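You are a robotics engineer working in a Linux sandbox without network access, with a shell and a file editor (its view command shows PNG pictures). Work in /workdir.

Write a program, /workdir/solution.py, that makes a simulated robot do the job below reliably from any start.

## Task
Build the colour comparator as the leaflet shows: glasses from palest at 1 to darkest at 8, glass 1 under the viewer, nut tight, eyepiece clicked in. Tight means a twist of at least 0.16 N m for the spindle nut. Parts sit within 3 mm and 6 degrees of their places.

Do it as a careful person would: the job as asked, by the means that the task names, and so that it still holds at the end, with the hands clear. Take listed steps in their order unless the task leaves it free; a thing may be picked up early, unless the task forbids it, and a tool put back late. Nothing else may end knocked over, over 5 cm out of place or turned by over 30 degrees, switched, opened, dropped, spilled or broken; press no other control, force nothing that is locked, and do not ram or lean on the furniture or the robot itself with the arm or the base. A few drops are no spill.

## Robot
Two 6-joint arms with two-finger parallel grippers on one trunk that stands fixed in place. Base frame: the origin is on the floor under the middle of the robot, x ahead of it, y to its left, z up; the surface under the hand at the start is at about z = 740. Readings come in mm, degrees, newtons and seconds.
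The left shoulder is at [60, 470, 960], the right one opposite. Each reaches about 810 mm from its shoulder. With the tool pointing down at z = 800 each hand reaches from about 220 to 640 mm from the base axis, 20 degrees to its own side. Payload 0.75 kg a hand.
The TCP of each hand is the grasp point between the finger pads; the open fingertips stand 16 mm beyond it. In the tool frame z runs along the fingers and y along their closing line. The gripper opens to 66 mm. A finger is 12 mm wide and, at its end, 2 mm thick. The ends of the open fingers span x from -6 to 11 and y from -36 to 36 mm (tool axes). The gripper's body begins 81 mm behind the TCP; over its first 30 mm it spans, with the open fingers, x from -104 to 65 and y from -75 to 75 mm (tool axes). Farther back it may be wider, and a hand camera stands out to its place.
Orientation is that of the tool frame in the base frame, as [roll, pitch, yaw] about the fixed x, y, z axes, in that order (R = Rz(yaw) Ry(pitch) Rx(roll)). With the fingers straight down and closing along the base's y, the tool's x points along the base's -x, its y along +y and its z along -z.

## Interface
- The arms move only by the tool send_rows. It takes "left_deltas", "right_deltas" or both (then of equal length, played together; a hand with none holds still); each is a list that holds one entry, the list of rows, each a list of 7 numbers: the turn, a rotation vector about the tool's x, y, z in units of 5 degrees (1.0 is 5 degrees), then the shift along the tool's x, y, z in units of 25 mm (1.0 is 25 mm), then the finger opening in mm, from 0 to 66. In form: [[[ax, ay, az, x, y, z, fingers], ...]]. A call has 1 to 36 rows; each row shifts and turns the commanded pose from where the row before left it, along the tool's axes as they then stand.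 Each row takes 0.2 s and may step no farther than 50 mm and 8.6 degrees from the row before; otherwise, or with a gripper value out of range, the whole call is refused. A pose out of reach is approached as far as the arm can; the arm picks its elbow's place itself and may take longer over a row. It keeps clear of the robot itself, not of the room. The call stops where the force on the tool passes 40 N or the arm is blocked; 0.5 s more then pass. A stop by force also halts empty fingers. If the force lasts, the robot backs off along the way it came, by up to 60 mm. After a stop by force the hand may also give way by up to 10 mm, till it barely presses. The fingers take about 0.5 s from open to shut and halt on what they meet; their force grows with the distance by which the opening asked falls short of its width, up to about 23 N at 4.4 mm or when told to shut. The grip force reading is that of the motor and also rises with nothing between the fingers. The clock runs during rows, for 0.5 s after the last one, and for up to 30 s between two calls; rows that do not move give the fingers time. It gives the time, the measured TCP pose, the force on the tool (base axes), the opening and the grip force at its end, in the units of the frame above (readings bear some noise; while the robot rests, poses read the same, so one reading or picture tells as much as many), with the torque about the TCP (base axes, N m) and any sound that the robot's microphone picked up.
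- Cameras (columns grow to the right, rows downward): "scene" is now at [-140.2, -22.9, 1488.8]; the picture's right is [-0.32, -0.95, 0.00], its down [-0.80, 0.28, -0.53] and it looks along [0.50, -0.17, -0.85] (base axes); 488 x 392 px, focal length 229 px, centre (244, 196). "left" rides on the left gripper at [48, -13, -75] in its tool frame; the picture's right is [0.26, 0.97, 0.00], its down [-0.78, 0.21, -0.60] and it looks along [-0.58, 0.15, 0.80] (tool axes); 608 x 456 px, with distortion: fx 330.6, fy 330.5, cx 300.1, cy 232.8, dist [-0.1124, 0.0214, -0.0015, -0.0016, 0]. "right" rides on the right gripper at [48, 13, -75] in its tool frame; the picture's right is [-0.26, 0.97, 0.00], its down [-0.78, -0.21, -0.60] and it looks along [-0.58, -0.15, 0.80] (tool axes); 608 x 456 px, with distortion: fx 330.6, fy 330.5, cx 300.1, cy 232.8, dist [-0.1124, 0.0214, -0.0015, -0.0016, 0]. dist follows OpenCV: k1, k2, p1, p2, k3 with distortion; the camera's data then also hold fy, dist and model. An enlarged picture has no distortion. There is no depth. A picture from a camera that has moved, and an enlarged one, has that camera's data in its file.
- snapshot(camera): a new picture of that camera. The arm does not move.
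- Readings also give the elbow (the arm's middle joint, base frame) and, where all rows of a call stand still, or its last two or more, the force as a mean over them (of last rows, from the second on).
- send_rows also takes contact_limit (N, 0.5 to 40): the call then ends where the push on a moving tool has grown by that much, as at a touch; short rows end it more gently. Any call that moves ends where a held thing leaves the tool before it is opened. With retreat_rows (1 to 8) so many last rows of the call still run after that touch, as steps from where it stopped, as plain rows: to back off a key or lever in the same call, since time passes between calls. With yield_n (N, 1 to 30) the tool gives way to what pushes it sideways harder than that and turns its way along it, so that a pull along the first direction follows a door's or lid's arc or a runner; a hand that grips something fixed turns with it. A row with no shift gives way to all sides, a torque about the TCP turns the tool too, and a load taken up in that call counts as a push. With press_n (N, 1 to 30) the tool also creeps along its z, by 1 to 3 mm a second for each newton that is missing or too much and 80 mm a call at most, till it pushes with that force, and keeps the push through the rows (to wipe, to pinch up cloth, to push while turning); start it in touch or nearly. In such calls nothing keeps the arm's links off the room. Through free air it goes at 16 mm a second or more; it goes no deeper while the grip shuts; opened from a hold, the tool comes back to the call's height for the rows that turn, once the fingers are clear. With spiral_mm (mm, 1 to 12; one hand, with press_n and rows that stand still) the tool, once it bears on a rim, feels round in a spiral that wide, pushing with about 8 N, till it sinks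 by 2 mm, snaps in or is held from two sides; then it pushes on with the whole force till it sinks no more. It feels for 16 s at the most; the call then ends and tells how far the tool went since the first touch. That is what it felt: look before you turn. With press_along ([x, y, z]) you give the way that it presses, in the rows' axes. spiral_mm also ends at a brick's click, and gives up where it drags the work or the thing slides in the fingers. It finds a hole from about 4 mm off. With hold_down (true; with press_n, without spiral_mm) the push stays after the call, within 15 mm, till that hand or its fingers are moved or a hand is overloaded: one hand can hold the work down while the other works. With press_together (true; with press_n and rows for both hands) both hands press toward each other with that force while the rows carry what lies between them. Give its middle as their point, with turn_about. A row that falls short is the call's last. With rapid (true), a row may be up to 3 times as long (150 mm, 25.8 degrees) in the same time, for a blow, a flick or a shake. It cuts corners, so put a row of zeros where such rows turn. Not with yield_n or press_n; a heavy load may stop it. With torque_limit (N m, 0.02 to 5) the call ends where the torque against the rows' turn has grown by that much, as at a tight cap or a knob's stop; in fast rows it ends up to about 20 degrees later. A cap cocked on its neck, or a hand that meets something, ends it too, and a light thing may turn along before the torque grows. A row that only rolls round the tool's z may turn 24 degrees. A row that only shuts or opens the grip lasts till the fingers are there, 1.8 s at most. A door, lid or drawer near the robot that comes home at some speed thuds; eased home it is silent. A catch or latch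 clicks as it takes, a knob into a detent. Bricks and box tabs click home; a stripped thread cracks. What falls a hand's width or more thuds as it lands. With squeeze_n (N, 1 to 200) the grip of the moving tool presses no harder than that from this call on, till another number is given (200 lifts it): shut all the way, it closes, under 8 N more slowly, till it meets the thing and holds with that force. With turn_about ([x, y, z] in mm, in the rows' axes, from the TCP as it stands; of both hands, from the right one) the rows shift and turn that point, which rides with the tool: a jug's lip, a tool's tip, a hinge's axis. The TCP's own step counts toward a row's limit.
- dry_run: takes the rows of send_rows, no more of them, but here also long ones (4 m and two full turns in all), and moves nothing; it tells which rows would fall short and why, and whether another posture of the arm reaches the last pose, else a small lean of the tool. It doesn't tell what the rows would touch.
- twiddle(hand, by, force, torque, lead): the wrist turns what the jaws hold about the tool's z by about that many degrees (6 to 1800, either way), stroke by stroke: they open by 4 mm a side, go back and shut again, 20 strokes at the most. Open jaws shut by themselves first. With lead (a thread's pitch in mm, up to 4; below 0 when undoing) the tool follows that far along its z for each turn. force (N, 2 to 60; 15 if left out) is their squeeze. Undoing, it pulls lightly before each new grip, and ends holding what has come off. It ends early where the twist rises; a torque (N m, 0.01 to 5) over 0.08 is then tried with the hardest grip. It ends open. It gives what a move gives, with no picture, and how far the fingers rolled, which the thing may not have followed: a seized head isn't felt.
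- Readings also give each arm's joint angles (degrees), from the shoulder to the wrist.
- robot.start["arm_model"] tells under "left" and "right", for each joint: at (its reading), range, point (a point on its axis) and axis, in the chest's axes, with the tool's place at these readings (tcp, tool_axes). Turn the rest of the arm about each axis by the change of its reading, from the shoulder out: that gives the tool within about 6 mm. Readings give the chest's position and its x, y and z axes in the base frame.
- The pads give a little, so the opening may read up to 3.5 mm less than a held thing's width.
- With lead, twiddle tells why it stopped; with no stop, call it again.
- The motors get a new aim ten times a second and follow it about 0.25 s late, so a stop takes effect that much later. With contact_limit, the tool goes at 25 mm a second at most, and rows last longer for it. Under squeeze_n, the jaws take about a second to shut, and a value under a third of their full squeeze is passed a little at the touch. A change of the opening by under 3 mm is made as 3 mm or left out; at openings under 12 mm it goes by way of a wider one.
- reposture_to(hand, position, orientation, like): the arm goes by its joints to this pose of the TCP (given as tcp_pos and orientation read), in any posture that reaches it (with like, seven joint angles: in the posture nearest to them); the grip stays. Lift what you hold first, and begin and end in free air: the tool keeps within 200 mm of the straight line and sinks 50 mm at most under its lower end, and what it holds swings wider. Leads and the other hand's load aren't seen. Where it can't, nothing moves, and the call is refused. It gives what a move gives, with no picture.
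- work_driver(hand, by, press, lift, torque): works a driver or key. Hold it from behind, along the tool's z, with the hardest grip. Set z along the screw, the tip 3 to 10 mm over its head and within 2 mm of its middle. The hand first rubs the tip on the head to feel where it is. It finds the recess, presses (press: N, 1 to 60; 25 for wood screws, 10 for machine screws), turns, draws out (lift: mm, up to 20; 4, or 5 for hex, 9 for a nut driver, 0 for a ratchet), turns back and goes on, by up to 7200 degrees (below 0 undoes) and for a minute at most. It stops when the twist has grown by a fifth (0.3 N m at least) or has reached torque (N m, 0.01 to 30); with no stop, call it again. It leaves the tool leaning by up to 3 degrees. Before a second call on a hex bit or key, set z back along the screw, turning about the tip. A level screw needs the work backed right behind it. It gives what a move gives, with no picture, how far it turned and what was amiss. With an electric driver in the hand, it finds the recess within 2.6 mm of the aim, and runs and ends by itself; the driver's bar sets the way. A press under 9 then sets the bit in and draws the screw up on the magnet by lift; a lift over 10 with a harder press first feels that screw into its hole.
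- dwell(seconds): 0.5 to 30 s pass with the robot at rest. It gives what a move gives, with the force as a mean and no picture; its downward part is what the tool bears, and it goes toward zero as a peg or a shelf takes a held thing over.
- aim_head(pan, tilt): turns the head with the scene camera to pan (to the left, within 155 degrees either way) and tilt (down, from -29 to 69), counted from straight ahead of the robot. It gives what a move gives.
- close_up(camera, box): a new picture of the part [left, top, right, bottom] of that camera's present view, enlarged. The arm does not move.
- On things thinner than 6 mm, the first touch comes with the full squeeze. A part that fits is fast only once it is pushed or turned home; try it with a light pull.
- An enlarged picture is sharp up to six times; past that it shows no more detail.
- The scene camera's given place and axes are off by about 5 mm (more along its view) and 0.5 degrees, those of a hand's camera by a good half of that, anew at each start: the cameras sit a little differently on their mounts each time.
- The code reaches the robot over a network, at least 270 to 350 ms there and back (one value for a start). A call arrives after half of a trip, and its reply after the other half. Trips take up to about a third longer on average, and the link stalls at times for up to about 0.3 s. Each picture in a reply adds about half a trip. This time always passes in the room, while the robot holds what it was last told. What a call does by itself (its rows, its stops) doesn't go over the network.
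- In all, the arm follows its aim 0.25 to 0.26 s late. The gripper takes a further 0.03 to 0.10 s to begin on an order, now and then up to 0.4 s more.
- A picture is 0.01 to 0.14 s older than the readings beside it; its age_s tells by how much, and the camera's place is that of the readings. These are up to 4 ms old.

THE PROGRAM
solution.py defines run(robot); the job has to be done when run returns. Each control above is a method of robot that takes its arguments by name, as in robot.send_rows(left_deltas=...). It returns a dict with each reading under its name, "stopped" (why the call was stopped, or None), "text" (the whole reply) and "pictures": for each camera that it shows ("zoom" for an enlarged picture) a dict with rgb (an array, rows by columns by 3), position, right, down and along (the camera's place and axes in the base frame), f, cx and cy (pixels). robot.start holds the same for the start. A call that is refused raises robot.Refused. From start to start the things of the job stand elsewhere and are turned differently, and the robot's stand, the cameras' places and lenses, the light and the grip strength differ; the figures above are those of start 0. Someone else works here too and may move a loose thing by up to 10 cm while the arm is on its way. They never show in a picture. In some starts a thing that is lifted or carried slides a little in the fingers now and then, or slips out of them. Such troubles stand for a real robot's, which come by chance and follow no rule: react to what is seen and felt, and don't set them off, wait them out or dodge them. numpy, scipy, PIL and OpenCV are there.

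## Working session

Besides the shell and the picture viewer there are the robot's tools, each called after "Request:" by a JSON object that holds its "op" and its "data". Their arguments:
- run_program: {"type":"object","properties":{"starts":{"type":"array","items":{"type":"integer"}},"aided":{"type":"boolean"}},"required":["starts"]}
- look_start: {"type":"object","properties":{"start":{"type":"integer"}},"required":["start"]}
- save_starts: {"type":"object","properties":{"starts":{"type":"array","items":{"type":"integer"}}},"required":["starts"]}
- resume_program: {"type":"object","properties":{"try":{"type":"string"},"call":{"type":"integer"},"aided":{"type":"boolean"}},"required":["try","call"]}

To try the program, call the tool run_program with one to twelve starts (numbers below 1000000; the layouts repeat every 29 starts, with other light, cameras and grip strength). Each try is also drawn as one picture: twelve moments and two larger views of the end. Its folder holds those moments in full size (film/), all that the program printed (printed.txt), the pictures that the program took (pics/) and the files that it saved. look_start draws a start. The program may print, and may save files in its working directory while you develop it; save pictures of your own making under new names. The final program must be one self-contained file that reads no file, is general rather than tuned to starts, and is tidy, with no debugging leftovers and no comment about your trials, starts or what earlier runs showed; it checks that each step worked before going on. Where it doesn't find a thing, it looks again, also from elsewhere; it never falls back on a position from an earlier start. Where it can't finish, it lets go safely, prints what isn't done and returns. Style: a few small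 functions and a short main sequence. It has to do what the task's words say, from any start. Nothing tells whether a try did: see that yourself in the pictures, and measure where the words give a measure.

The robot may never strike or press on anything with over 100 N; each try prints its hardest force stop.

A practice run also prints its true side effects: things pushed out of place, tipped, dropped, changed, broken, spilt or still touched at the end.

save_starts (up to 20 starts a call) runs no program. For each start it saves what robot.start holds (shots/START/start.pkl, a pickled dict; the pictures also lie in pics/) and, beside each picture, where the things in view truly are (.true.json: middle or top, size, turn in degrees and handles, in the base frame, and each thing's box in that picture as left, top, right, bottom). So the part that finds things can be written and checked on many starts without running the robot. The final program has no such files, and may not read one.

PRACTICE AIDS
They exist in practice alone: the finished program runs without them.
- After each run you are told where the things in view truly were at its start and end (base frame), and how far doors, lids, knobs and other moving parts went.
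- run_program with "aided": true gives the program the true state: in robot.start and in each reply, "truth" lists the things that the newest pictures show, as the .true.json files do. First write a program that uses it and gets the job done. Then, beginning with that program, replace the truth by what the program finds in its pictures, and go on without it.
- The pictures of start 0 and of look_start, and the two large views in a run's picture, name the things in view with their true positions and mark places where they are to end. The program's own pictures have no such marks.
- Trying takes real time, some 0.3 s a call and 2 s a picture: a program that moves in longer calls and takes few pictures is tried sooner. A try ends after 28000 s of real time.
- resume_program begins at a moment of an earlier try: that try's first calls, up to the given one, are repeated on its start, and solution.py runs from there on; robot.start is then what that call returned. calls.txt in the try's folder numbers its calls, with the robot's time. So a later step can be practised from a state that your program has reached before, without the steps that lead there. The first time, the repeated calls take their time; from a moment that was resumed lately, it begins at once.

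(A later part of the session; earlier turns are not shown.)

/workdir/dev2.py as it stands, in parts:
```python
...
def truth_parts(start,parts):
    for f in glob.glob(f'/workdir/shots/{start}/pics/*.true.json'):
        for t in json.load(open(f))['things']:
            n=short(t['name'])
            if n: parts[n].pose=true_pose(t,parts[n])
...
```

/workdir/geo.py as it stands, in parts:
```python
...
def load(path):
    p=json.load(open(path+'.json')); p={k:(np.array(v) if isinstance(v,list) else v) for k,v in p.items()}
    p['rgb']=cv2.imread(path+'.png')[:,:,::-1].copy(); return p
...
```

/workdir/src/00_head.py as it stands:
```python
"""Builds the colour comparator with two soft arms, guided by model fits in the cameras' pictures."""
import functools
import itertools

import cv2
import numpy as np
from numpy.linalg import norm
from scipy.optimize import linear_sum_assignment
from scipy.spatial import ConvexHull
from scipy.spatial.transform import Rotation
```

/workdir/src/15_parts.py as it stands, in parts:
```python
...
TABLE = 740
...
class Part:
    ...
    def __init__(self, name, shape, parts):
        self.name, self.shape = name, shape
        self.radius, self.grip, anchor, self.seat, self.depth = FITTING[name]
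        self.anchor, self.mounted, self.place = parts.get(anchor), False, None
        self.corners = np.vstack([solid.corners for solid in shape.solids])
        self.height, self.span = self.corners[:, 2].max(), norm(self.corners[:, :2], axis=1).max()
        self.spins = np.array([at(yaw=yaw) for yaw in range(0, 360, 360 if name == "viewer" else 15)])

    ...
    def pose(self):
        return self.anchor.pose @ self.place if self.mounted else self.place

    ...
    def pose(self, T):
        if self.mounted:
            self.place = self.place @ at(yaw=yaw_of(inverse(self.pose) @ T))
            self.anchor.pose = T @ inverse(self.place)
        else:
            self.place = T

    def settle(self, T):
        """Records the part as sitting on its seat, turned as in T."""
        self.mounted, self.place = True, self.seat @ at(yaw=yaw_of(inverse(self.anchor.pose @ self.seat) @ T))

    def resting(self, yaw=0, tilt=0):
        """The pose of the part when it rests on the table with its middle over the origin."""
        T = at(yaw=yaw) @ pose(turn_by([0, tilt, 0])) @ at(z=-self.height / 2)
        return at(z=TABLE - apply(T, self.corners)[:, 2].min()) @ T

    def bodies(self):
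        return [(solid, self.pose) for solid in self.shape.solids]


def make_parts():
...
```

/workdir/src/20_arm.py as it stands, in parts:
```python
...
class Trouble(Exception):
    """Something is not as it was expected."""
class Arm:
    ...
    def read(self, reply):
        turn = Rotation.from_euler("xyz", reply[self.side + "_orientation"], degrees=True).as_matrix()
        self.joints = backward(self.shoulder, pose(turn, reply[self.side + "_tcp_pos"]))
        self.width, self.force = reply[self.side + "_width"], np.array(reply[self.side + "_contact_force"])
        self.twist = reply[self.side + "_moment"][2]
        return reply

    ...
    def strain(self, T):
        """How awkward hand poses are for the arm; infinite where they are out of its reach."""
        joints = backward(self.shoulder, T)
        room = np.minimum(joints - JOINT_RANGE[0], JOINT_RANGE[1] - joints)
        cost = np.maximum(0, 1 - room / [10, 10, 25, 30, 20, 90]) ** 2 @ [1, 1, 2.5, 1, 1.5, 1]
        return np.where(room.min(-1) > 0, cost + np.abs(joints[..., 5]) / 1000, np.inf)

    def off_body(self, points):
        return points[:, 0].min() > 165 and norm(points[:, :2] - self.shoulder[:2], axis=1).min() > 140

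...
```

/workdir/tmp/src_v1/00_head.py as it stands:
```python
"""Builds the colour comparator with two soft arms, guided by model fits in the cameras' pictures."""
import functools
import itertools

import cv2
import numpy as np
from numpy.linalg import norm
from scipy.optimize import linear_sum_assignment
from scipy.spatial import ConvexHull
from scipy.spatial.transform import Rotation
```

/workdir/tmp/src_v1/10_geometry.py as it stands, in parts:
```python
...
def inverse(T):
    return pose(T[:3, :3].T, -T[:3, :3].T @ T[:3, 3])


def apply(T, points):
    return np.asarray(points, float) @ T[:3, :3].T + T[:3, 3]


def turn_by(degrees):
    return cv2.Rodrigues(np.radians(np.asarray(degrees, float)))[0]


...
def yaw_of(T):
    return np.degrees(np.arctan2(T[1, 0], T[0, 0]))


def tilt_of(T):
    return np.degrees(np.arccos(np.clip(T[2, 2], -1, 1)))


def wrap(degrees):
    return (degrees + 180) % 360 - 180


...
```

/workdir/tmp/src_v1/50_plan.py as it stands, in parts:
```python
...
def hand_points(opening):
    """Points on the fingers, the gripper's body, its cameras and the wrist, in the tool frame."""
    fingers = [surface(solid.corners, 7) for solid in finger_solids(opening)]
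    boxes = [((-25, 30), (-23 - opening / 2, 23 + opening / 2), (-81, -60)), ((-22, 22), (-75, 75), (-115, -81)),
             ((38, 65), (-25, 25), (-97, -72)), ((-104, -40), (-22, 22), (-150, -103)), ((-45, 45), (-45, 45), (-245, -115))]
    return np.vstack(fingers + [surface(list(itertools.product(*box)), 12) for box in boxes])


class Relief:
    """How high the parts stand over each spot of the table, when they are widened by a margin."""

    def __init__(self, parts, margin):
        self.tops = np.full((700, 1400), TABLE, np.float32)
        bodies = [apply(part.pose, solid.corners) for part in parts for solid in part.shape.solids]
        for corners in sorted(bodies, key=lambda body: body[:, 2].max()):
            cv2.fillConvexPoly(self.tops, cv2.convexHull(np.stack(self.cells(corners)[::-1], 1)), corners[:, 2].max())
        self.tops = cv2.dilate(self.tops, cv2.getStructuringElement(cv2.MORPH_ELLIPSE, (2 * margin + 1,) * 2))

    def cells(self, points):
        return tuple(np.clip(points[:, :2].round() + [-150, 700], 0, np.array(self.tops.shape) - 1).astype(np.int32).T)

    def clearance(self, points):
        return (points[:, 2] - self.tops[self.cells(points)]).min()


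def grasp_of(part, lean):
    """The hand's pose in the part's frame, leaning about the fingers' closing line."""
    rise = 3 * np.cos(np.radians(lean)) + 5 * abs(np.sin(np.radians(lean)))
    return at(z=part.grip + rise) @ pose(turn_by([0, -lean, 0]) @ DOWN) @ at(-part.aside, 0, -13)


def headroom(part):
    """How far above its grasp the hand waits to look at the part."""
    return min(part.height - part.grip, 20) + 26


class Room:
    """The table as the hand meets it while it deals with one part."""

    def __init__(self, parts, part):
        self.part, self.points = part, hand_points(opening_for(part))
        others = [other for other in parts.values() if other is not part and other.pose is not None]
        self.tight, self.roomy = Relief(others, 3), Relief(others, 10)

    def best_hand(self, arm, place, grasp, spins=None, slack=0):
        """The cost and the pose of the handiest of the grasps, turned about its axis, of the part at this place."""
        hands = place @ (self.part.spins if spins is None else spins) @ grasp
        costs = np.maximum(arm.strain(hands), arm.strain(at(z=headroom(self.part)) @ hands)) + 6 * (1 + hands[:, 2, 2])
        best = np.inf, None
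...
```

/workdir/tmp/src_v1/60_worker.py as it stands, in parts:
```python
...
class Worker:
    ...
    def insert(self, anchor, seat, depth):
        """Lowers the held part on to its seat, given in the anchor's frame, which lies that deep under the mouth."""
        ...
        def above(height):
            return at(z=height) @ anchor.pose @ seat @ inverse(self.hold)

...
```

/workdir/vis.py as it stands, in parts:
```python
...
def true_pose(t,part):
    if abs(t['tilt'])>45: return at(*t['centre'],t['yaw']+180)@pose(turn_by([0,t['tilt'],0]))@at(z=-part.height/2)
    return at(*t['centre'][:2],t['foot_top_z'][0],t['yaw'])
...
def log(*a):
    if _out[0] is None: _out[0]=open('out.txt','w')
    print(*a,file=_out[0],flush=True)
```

```bash
cd /workdir && python - <<'E'
s=open('src/50_plan.py').read()
a=s.index('class Relief:')
s=s[:a]+'''class Relief:
    """How high bodies stand over each spot of the table, when they are widened by a margin."""

    def __init__(self, bodies, margin):
        self.tops = np.full((700, 1400), TABLE, np.float32)
        for corners in sorted((apply(T, solid.corners) for solid, T in bodies), key=lambda body: body[:, 2].max()):
            cv2.fillConvexPoly(self.tops, cv2.convexHull(np.stack(self.cells(corners)[::-1], 1)), corners[:, 2].max())
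        self.tops = cv2.dilate(self.tops, cv2.getStructuringElement(cv2.MORPH_ELLIPSE, (2 * margin + 1,) * 2))

    def cells(self, points):
        return tuple(np.clip(points[:, :2].round() + [-150, 700], 0, np.array(self.tops.shape) - 1).astype(np.int32).T)

    def clearance(self, points):
        return (points[:, 2] - self.tops[self.cells(points)]).min()


def bodies_of(parts, *but):
    return [body for part in parts.values() if part.pose is not None and part not in but for body in part.bodies()]


Grasp = collections.namedtuple("Grasp", "worker lean flip")
LEANS = (0, 12, -12, 24, -24, 36, -36, 48, -48, 60, -60, 90)
RELAY = 4  # the cost of putting a part down on the way


def grasp_of(part, lean, flip=0):
    """The hand's pose in the part's frame, leaning about the fingers' closing line; what is turned is held on the wrist's axis."""
    rise = 3 * np.cos(np.radians(lean)) + 5 * abs(np.sin(np.radians(lean)))
    aside = 0 if part.name in ("wheel", "nut") else 2.8
    return at(z=part.grip + rise, yaw=flip) @ pose(turn_by([0, -lean, 0]) @ DOWN) @ at(-aside, 0, -13)


def grasps_of(part, workers, seating=False):
    """The ways to hold the part, or only those in which it can be put on its seat."""
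    leans = [lean for lean in LEANS if not seating or (lean == 0 if part.name == "nut" else -48 <= lean <= 24)]
    return [Grasp(*choice) for choice in itertools.product(workers, leans, (0, 180) if part.name == "viewer" else (0,))]


def headroom(part):
    """How far above its grasp the hand waits to look at the part."""
    return min(part.height - part.grip, 20) + 26


def opening_for(part):
    return min(66, round(2 * part.radius + 11))


def effort(arm, hands, rise):
    """The cost of hand poses that are reached from that far above."""
    return np.maximum(arm.strain(hands), arm.strain(at(z=rise) @ hands)) + 6 * (1 + hands[..., 2, 2])


class Room:
    """The table as the hand meets it while it deals with one part; the reserved bodies' places are to be left free."""

    def __init__(self, parts, part, reserved=()):
        self.part, self.points = part, hand_points(opening_for(part))
        self.bodies = bodies_of(parts, part if part.anchor else None)
        self.tight, self.roomy, self.reserved = Relief(self.bodies, 3), Relief(self.bodies, 10), list(reserved)

    def best_hand(self, arm, place, grasp, slack=0):
        """The cost and the pose of the handiest of the grasps, turned about its axis, of the part at this place."""
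        hands = place @ self.part.spins @ grasp
        hands = hands[(np.abs(hands[:, 2, 1]) < 0.25) & (hands[:, 2, 2] < -0.4)]
        costs, best = effort(arm, hands, headroom(self.part)) if len(hands) else [], (np.inf, None)
        for k in np.argsort(costs):
            if costs[k] >= best[0]:
                break
            points = apply(hands[k], self.points) + [0, 0, slack]
            if arm.off_body(points) and self.tight.clearance(points) > 1:
                cost = costs[k] + 2 * (self.roomy.clearance(points) < 1) + max(0, points[:, 0].max() - 640) / 8
                best = min(best, (cost, hands[k]), key=lambda option: option[0])
        return best

    def options(self, place, grasps, slack=0):
        """The cost and the hand's pose for each of the grasps that will do at this place."""
        found = {grasp: self.best_hand(grasp.worker.arm, place, grasp_of(self.part, *grasp[1:]), slack) for grasp in grasps}
        return {grasp: (cost + 1.5 * self.part.failures[grasp], hand) for grasp, (cost, hand) in found.items() if cost < np.inf}

    def free_places(self):
        """Poses in which the part can rest on the table clear of all else, the nearest first."""
        part, relief = self.part, Relief(self.bodies + self.reserved, 10)
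        reach = max(part.span, part.height / 2)
        disc = np.array([[r * np.cos(a), r * np.sin(a), TABLE] for r in np.linspace(0, reach + 14, 8) for a in np.arange(0, 6.3, 0.15)])
        spots = [at(x, y) for x in np.arange(275 + reach, 610 - reach, 35) for y in range(-455, 456, 35)]
        spots = sorted((spot for spot in spots if relief.clearance(apply(spot, disc)) > -1), key=lambda spot: norm((spot - part.pose)[:2, 3]))
        if part.name == "viewer":
            return [spot @ part.resting(yaw) for spot in spots for yaw in range(0, 360, 60)]
        lying = [spot @ part.resting(yaw, 88) for spot in spots[:10] for yaw in range(0, 360, 45)] if tilt_of(part.pose) > 45 else []
        return [spot @ part.resting() for spot in spots] + lying


def route(room, workers, ends):
    """The first leg of the cheapest way to where ends are the costs of putting the part; with no ends, to any free place.

    Gives the grasp, the hand's pose for the pick and, unless that is the last leg, the pose in which to leave the part."""
    part, grasps = room.part, grasps_of(room.part, workers)
    picks, onward = room.options(part.pose, grasps), {grasp: (cost, None) for grasp, (cost, _) in ends.items()}
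    if min((picks[grasp][0] + onward[grasp][0] for grasp in picks.keys() & onward.keys()), default=np.inf) > RELAY + 1:
        stops = [(place, room.options(place, grasps)) for place in room.free_places()]
        for place, stop in stops * 2:
            rest = min((cost + onward[grasp][0] for grasp, (cost, _) in stop.items() if grasp in onward), default=np.inf) if ends else 0
            for grasp, (cost, _) in stop.items():
                total = RELAY + norm((place - part.pose)[:2, 3]) / 200 + cost + rest
                if total < onward.get(grasp, [np.inf])[0]:
                    onward[grasp] = total, place
    grasp = min((grasp for grasp in picks if grasp in onward), key=lambda grasp: picks[grasp][0] + onward[grasp][0], default=None)
    if grasp is None:
        raise Trouble(f"neither hand can bring the {part.name}")
    log("  route", part.name, grasp.worker.arm.side, grasp[1:], "cost %.1f + %.1f" % (picks[grasp][0], onward[grasp][0]), None if onward[grasp][1] is None else (onward[grasp][1][:3, 3].round(), round(tilt_of(onward[grasp][1]))))
    return grasp, picks[grasp][1], onward[grasp][1]


def towed(base, shift):
    """The poses through which the base goes when it is pulled by its spindle; its far end trails."""
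    way, step = [base.pose], np.r_[shift, 0] / 5
    for _ in range(5):
        turn = np.degrees(np.cross(-40 * way[-1][:3, 0], step)[2] / (85 ** 2 + 40 ** 2))
        way.append(at(*step) @ way[-1] @ at(-40, yaw=turn) @ at(40))
    return np.array(way)


def in_the_way(parts, way):
    """The loose parts to which the base would come too near on this way."""
    margins = np.linspace(8, 18 + 0.1 * norm((way[-1] - way[0])[:2, 3]), len(way))

    def distances(part):
        rim = apply(part.pose, part.corners) if part.name != "viewer" else apply(part.pose, part.shape.points)
        return np.array([norm(np.maximum(np.abs(apply(inverse(T), rim)[:, :2]) - [105, 66], 0), axis=1).min() for T in way])

    near = {part: distances(part) for part in parts.values() if part.anchor and norm((part.pose - way[-1])[:2, 3]) < 330}
    return [part for part, distance in near.items() if np.any(distance < np.minimum(margins, distance[0] - 3))]


def best_tow(parts, workers):
    """The shift of the base, perhaps none, after which the arms reach the seats best for the trouble that it takes."""
    shifts = np.array(list(itertools.product(range(0, -181, -20), range(-160, 161, 20))))
    ways = np.array([towed(parts["base"], shift) for shift in shifts])
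    ends = ways[:, -1].copy()
    ends[shifts.any(1), 0, 3] += 12
    costs = 4.0 * shifts.any(1) + norm(shifts, axis=1) / 50 + [3 * len(in_the_way(parts, way)) for way in ways]
    costs[(ends @ np.c_[parts["base"].corners, np.ones(len(parts["base"].corners))].T)[:, 0].min(1) < 275] = np.inf
    for part in [part for part in parts.values() if part.anchor]:
        seat = part.anchor.seat @ part.seat if part.anchor.anchor else part.seat
        options = []
        for worker, lean, flip in grasps_of(part, workers, seating=True):
            if lean in (0, -24, 24 * (part.name == "viewer"), -48 * (part.name != "eyepiece")):
                hands = ends[:, None] @ seat @ part.spins[::2] @ grasp_of(part, lean, flip)
                far = norm((part.pose[:3, 3] - worker.arm.shoulder)[:2]) > 720
                options.append(effort(worker.arm, hands, part.depth + 30).min(1) + RELAY * far)
        costs += np.min(options, axis=0) * (1 if part.name in ("nut", "viewer", "eyepiece") else 0.4)
    if not np.isfinite(costs.min()):
        raise Trouble("the base cannot be brought within reach")
    log("  tow", shifts[costs.argmin()], "cost %.1f, staying %.1f" % (costs.min(), costs[~shifts.any(1)][0]))
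    return shifts[costs.argmin()]
'''
open('src/50_plan.py','w').write(s)
s=open('src/00_head.py').read()
s=s.replace('import functools','import collections\nimport functools').replace('from scipy.optimize import linear_sum_assignment\n','')
open('src/00_head.py','w').write(s)
s=open('src/15_parts.py').read()
s=s.replace("        self.spins = np","        self.failures = collections.Counter()\n        self.spins = np")
open('src/15_parts.py','w').write(s)
E
cat > plantest.py <<'E'
import sys; sys.path.insert(0,'/workdir')
from dev2 import *
import vis,time
vis.log=lambda *a: None
class R: start=pickle.load(open('/workdir/shots/0/start.pkl','rb'))
class W:
    def __init__(s,side): s.arm=Arm(R,side)
Ws=[W('right'),W('left')]; ims=[]
for s in (map(int,sys.argv[1:]) if sys.argv[1:] else range(20)):
    P=make_parts(); truth_parts(s,P)
    try:
        for n,t in pickle.load(open(f'/workdir/tmp/mos{s}.pkl','rb'))[1].items(): P[n].pose=true_pose(t,P[n])
    except FileNotFoundError: pass
    P={n:p for n,p in P.items() if p.pose is not None}
    t0=time.time(); shift=best_tow(P,Ws); t1=time.time()-t0; way=towed(P['base'],shift); aside=in_the_way(P,way)
    out=[]; t0=time.time()
    try:
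        for p in aside:
            g,h,pl=route(Room(P,p,[(P['base'].shape.solids[0],T) for T in way]),Ws,{}); p.pose=pl
        if shift.any():
            o=Room(P,P['base']).options(P['base'].pose@at(-40),grasps_of(P['base'],Ws)); g=min(o,key=lambda g:o[g][0]); out.append('tow:%s%d(%.1f)'%(g.worker.arm.side[0],g.lean,o[g][0]))
        P['base'].pose=way[-1]
        for n,p in P.items():
            if not p.anchor: continue
            txt=n[:3]+':'
            for _ in range(4):
                room=Room(P,p); ends=room.options(p.anchor.pose@p.seat,grasps_of(p,Ws,True),5)
                g,h,pl=route(room,Ws,ends); txt+='%s%d'%(g.worker.arm.side[0],g.lean)
                if pl is None: break
                p.pose=pl; txt+='>'
            p.settle(p.anchor.pose); out.append(txt)
    except Trouble as e: out.append('!!! '+str(e))
    sp=apply(way[-1],[-40,0,0])
    print(s,shift,'turn %.0f'%wrap(yaw_of(way[-1])-yaw_of(way[0])),[p.name for p in aside],'R %.0f L %.0f'%tuple(norm((sp-w.arm.shoulder)[:2]) for w in Ws),'%.0f+%.0fs'%(t1,time.time()-t0),' '.join(out),flush=True)
E
timeout 550 python plantest.py 0 1 2 3 4 5 6 7 8 9
```

```text
Traceback (most recent call last):
  File "/workdir/plantest.py", line 15, in <module>
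    t0=time.time(); shift=best_tow(P,Ws); t1=time.time()-t0; way=towed(P['base'],shift); aside=in_the_way(P,way)
                          ~~~~~~~~^^^^^^
  File "/workdir/src/50_plan.py", line 173, in best_tow
    options.append(effort(worker.arm, hands, part.depth + 30).min(1) + RELAY * far)
                   ~~~~~~^^^^^^^^^^^^^^^^^^^^^^^^^^^^^^^^^^^^
  File "/workdir/src/50_plan.py", line 73, in effort
    return np.maximum(arm.strain(hands), arm.strain(at(z=rise) @ hands)) + 6 * (1 + hands[..., 2, 2])
                      ~~~~~~~~~~^^^^^^^
  File "/workdir/src/20_arm.py", line 68, in strain
    joints = backward(self.shoulder, T)
  File "/workdir/src/20_arm.py", line 28, in backward
    R = Rotation.from_euler("ZY", np.stack([np.arctan2(y, x), lift + bend], -1)).inv().as_matrix() @ T[..., :3, :3]
        ~~~~~~~~~~~~~~~~~~~^^^^^^^^^^^^^^^^^^^^^^^^^^^^^^^^^^^^^^^^^^^^^^^^^^^^^
  File "scipy/spatial/transform/_rotation.pyx", line 1428, in scipy.spatial.transform._rotation.Rotation.from_euler
  File "scipy/spatial/transform/_rotation.pyx", line 541, in scipy.spatial.transform._rotation._format_angles
ValueError: Expected `angles` to be at most 2-dimensional with width equal to number of axes specified, got (170, 12, 2) for shape
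```

```bash
cd /workdir && ls src && wc -l src/*.py && cat src/00_head.py src/10_geometry.py src/15_parts.py
```

```text
00_head.py
10_geometry.py
15_parts.py
20_arm.py
30_view.py
40_eye.py
45_survey.py
50_plan.py
60_worker.py
70_job.py
   11 src/00_head.py
  149 src/10_geometry.py
  110 src/15_parts.py
  160 src/20_arm.py
  144 src/30_view.py
   87 src/40_eye.py
  119 src/45_survey.py
  178 src/50_plan.py
  116 src/60_worker.py
   32 src/70_job.py
 1106 total
"""Builds the colour comparator with two soft arms, guided by model fits in the cameras' pictures."""
import collections
import functools
import itertools

import cv2
import numpy as np
from numpy.linalg import norm
from scipy.spatial import ConvexHull
from scipy.spatial.transform import Rotation


# ---------------------------------------------------------------- poses and shapes

def pose(turn=np.eye(3), shift=(0, 0, 0)):
    matrix = np.eye(4)
    matrix[:3, :3], matrix[:3, 3] = turn, shift
    return matrix


def at(x=0, y=0, z=0, yaw=0):
    return pose(turn_by([0, 0, yaw]), [x, y, z])


def inverse(T):
    return pose(T[:3, :3].T, -T[:3, :3].T @ T[:3, 3])


def apply(T, points):
    return np.asarray(points, float) @ T[:3, :3].T + T[:3, 3]


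def turn_by(degrees):
    return cv2.Rodrigues(np.radians(np.asarray(degrees, float)))[0]


def turn_of(R):
    return Rotation.from_matrix(R[:3, :3]).as_rotvec(degrees=True)


def nudged(T, step):
    """T shifted by step[:3] and turned about its own origin by step[3:], both in outer axes."""
    return pose(turn_by(step[3:]) @ T[:3, :3], T[:3, 3] + step[:3])


def gap(goal, T):
    """The step with which nudged() takes T to goal."""
    return np.r_[goal[:3, 3] - T[:3, 3], turn_of(goal[:3, :3] @ T[:3, :3].T)]


def slopes(function, x):
    """How the pose that a function gives changes with each of its arguments."""
    T = function(x)
    return np.array([gap(function(x + 0.01 * axis), T) for axis in np.eye(len(x))]).T * 100


def yaw_of(T):
    return np.degrees(np.arctan2(T[1, 0], T[0, 0]))


def tilt_of(T):
    return np.degrees(np.arccos(np.clip(T[2, 2], -1, 1)))


def wrap(degrees):
    return (degrees + 180) % 360 - 180


def unit(vectors):
    return vectors / (norm(vectors, axis=-1, keepdims=True) + 1e-12)


class Solid:
    """A convex body, given by its corners."""

    def __init__(self, corners):
        self.corners = np.array(corners, float)
        self.faces = np.unique(ConvexHull(self.corners).equations.round(4), axis=0)
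        self.middle = self.corners.mean(0)
        self.radius = norm(self.corners - self.middle, axis=1).max()

    def clearance(self, points):
        return (points @ self.faces[:, :3].T + self.faces[:, 3]).max(1)

    def hides(self, points, eye, margin):
        """Which of the points the body, grown by the margin, hides from the eye."""
        start = points @ self.faces[:, :3].T + self.faces[:, 3] - margin
        slope = (eye - points) @ self.faces[:, :3].T
        cut = -start / np.where(np.abs(slope) < 1e-9, 1e-9, slope)
        enter = np.where(slope < 0, cut, 0).max(1)
        leave = np.where(slope < 0, 1, cut).min(1)
        return np.maximum(enter, 0) < np.minimum(leave, 1)


class Shape:
    """The edges by which a part is seen and the solids which it fills; z is its axis."""

    def __init__(self):
        self.points, self.ways, self.inward = np.zeros((3, 0, 3))
        self.rounds, self.solids = [], []

    def add(self, points, ways, inward=None):
        self.points = np.vstack([self.points, points])
        self.ways = np.vstack([self.ways, ways])
        self.inward = np.vstack([self.inward, 0 * points if inward is None else inward])
        return self

    def ring(self, r, z, x=0, y=0, sunk=False):
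        """A circular edge; of one sunk in a hole only the half far from the eye is used."""
        a = np.linspace(0, 2 * np.pi, int(16 + 1.6 * r), endpoint=False)
        out = np.c_[np.cos(a), np.sin(a), 0 * a]
        return self.add(out * r + [x, y, z], np.cross([0, 0, 1], out), -out if sunk else None)

    def line(self, a, b):
        return self.add(*line_samples(np.array(a, float), np.array(b, float)))

    def drum(self, r, z0, z1, x=0, y=0, rims=(0, 1), sides=True, bevel=0.0):
        """An upright cylinder."""
        a = np.linspace(0, 2 * np.pi, 24, endpoint=False)
        self.solids.append(Solid([[x + r * np.cos(t), y + r * np.sin(t), z] for t in a for z in (z0 + bevel, z1 - bevel)]))
        for rim in rims:
            self.ring(r, (z0 + bevel, z1 - bevel)[rim], x, y)
            if bevel:
                self.ring(r - bevel, (z0, z1)[rim], x, y)
        if sides:
            self.rounds.append((r, z0 + bevel, z1 - bevel, x, y))
        return self

    def block(self, x, y, z, edges=True):
        corners = np.array(list(itertools.product(x, y, z)), float)
        self.solids.append(Solid(corners))
        for a, b in itertools.combinations(corners, 2):
            if edges and np.count_nonzero(a - b) == 1:
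                self.line(a, b)
        return self

    def outline(self, eye):
        """Points and directions of the edges that show to an eye, all in the part's frame."""
        points, ways = [self.points], [self.ways]
        for r, z0, z1, x, y in self.rounds:
            bearing = np.arctan2(eye[1] - y, eye[0] - x)
            spread = np.arccos(min(1, r / np.hypot(eye[0] - x, eye[1] - y)))
            for a in (bearing - spread, bearing + spread) if spread > 0.3 else ():
                foot = np.array([x + r * np.cos(a), y + r * np.sin(a), z0])
                more = line_samples(foot, foot + [0, 0, z1 - z0])
                points.append(more[0]), ways.append(more[1])
        points, ways = np.vstack(points), np.vstack(ways)
        hidden = np.zeros(len(points), bool)
        for solid in self.solids:
            hidden |= solid.hides(points, eye, -0.3)
        sunk = np.flatnonzero(self.inward.any(1))
        hidden[sunk] = np.sum(self.inward[sunk] * (eye - points[sunk]), axis=1) < 0
        return points[~hidden], ways[~hidden]


def line_samples(a, b):
    count = int(5 + norm(b - a) / 4)
    share = (np.arange(count)[:, None] + 0.5) / count
    return a + share * (b - a), np.tile(unit(b - a), (count, 1))



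# ---------------------------------------------------------------- the parts, in millimetres from the middle of their foot

TABLE = 740
GLASSES = ["white", "cream", "yellow", "gold", "orange", "red", "brown", "black"]
CUPS = [at(yaw=-45 * k) @ at(42, 0, 4.85) for k in range(8)]


def base_shape():
    shape = Shape().block((-105, 105), (-66, 66), (0, 34))
    shape.drum(12, 34, 44, -40, rims=[1]).drum(4, 44, 87, -40, rims=[]).ring(2.8, 88, -40)
    shape.drum(4, 34, 102.5, 88, rims=[]).ring(2.5, 104, 88)
    return shape.ring(16.2, 34, 2).ring(17.2, 34, 52)


def wheel_shape():
    shape = Shape().drum(58, 0, 4, rims=[1], sides=False).drum(12, 4, 19, rims=[1]).ring(4.4, 19)
    for cup in CUPS:
        shape.drum(13.55, 4, 10.6, *cup[:2, 3], rims=[1], sides=False).ring(7.5, 4.85, *cup[:2, 3], sunk=True)
    return shape


def cover_shape():
    shape = Shape().drum(56, 1.1, 3.1, rims=[1], sides=False).drum(13.1, 5.8, 15.4)
    return shape.ring(56, 1.2)


def round_shapes():
    return {"filter": Shape().drum(15, 0, 13, bevel=0.8),
            "nut": Shape().drum(13.8, 3.7, 15).drum(8.6, 0, 3.7, sides=False, rims=[0]).ring(4.85, 15),
            "cell": Shape().drum(16.3, 0, 68.5, rims=[0]).drum(16.5, 68.5, 73.5).ring(15, 75),
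            "shield": Shape().drum(20.5, 0, 70).ring(18, 70),
            "eyepiece": Shape().drum(10.9, 0.6, 10.6, rims=[0]).drum(13.8, 10.6, 32.8, rims=[0]).drum(15, 32.8, 41),
            **{name: Shape().drum(10, 0, 14, bevel=0.8) for name in GLASSES}}


# By part: half its width where it is gripped and the fingertips' height there; what it sits on, where, and how deep.
FITTING = {"base": (12, 37, None, None, 0),
           "filter": (15, 5.5, "base", at(2, 0, 30), 4),
           "wheel": (12, 8, "base", at(-40, 0, 44), 44),
           **{name: (10, 6.5, "wheel", cup, 5.75) for name, cup in zip(GLASSES, CUPS)},
           "cover": (13, 6, "base", at(-40, 0, 64), 24),
           "nut": (14, 5.5, "base", at(-40, 0, 88), 1),
           "cell": (16.5, 58, "base", at(52, 0, 22.7), 11.3),
           "shield": (20.5, 52, "base", at(52, 0, 34.7), 63),
           "viewer": (26, 11, "base", at(42.5, 0, 95), 9.7),
           "eyepiece": (14, 19, "viewer", at(-6.5, 0, 15.4), 10.6)}


class Part:
    """A part and its pose; once it is mounted, it keeps its place on its anchor."""

    def __init__(self, name, shape, parts):
        self.name, self.shape = name, shape
        self.radius, self.grip, anchor, self.seat, self.depth = FITTING[name]
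        self.anchor, self.mounted, self.place = parts.get(anchor), False, None
        self.corners = np.vstack([solid.corners for solid in shape.solids])
        self.height, self.span = self.corners[:, 2].max(), norm(self.corners[:, :2], axis=1).max()
        self.failures = collections.Counter()
        self.spins = np.array([at(yaw=yaw) for yaw in range(0, 360, 360 if name == "viewer" else 15)])

    @property
    def pose(self):
        return self.anchor.pose @ self.place if self.mounted else self.place

    @pose.setter
    def pose(self, T):
        if self.mounted:
            self.place = self.place @ at(yaw=yaw_of(inverse(self.pose) @ T))
            self.anchor.pose = T @ inverse(self.place)
        else:
            self.place = T

    def settle(self, T):
        """Records the part as sitting on its seat, turned as in T."""
        self.mounted, self.place = True, self.seat @ at(yaw=yaw_of(inverse(self.anchor.pose @ self.seat) @ T))

    def resting(self, yaw=0, tilt=0):
        """The pose of the part when it rests on the table with its middle over the origin."""
        T = at(yaw=yaw) @ pose(turn_by([0, tilt, 0])) @ at(z=-self.height / 2)
        return at(z=TABLE - apply(T, self.corners)[:, 2].min()) @ T

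    def bodies(self):
        return [(solid, self.pose) for solid in self.shape.solids]


def make_parts():
    viewer = Shape().block((-55.5, 55.5), (-25.8, 25.8), (0, 26)).ring(12.3, 26, -6.5).ring(11.2, 25.8, -6.5)
    shapes = dict(round_shapes(), base=base_shape(), wheel=wheel_shape(), cover=cover_shape(), viewer=viewer)
    parts = {}
    for name in FITTING:
        parts[name] = Part(name, shapes[name], parts)
    return parts


def finger_solids(opening):
    """The two fingers in the tool frame."""
    sections = [(16, -2.2, 7.8, 0, 1.5), (-25, -15.1, 16.7, 3.2, 18.5), (-43, -21, 30, 4.5, 22), (-60, -25, 30, 5, 23)]
    return [Solid([(x, side * (opening / 2 + y), z) for z, *edges in pair for x in edges[:2] for y in edges[2:]])
            for side in (1, -1) for pair in itertools.pairwise(sections)]


def fingertip_shape(opening):
    shape = Shape()
    for side in (1, -1):
        corners = np.array([(-12, 2.4, -15), (-2.2, 0, 16), (7.8, 0, 16), (7.8, 1.45, 16), (14.5, 14.4, -15)])
        corners = (corners + [0, opening / 2, 0]) * [1, side, 1]
        shape.line(*corners[:2]).line(*corners[1:3]).line(*corners[3:])
    return shape
```

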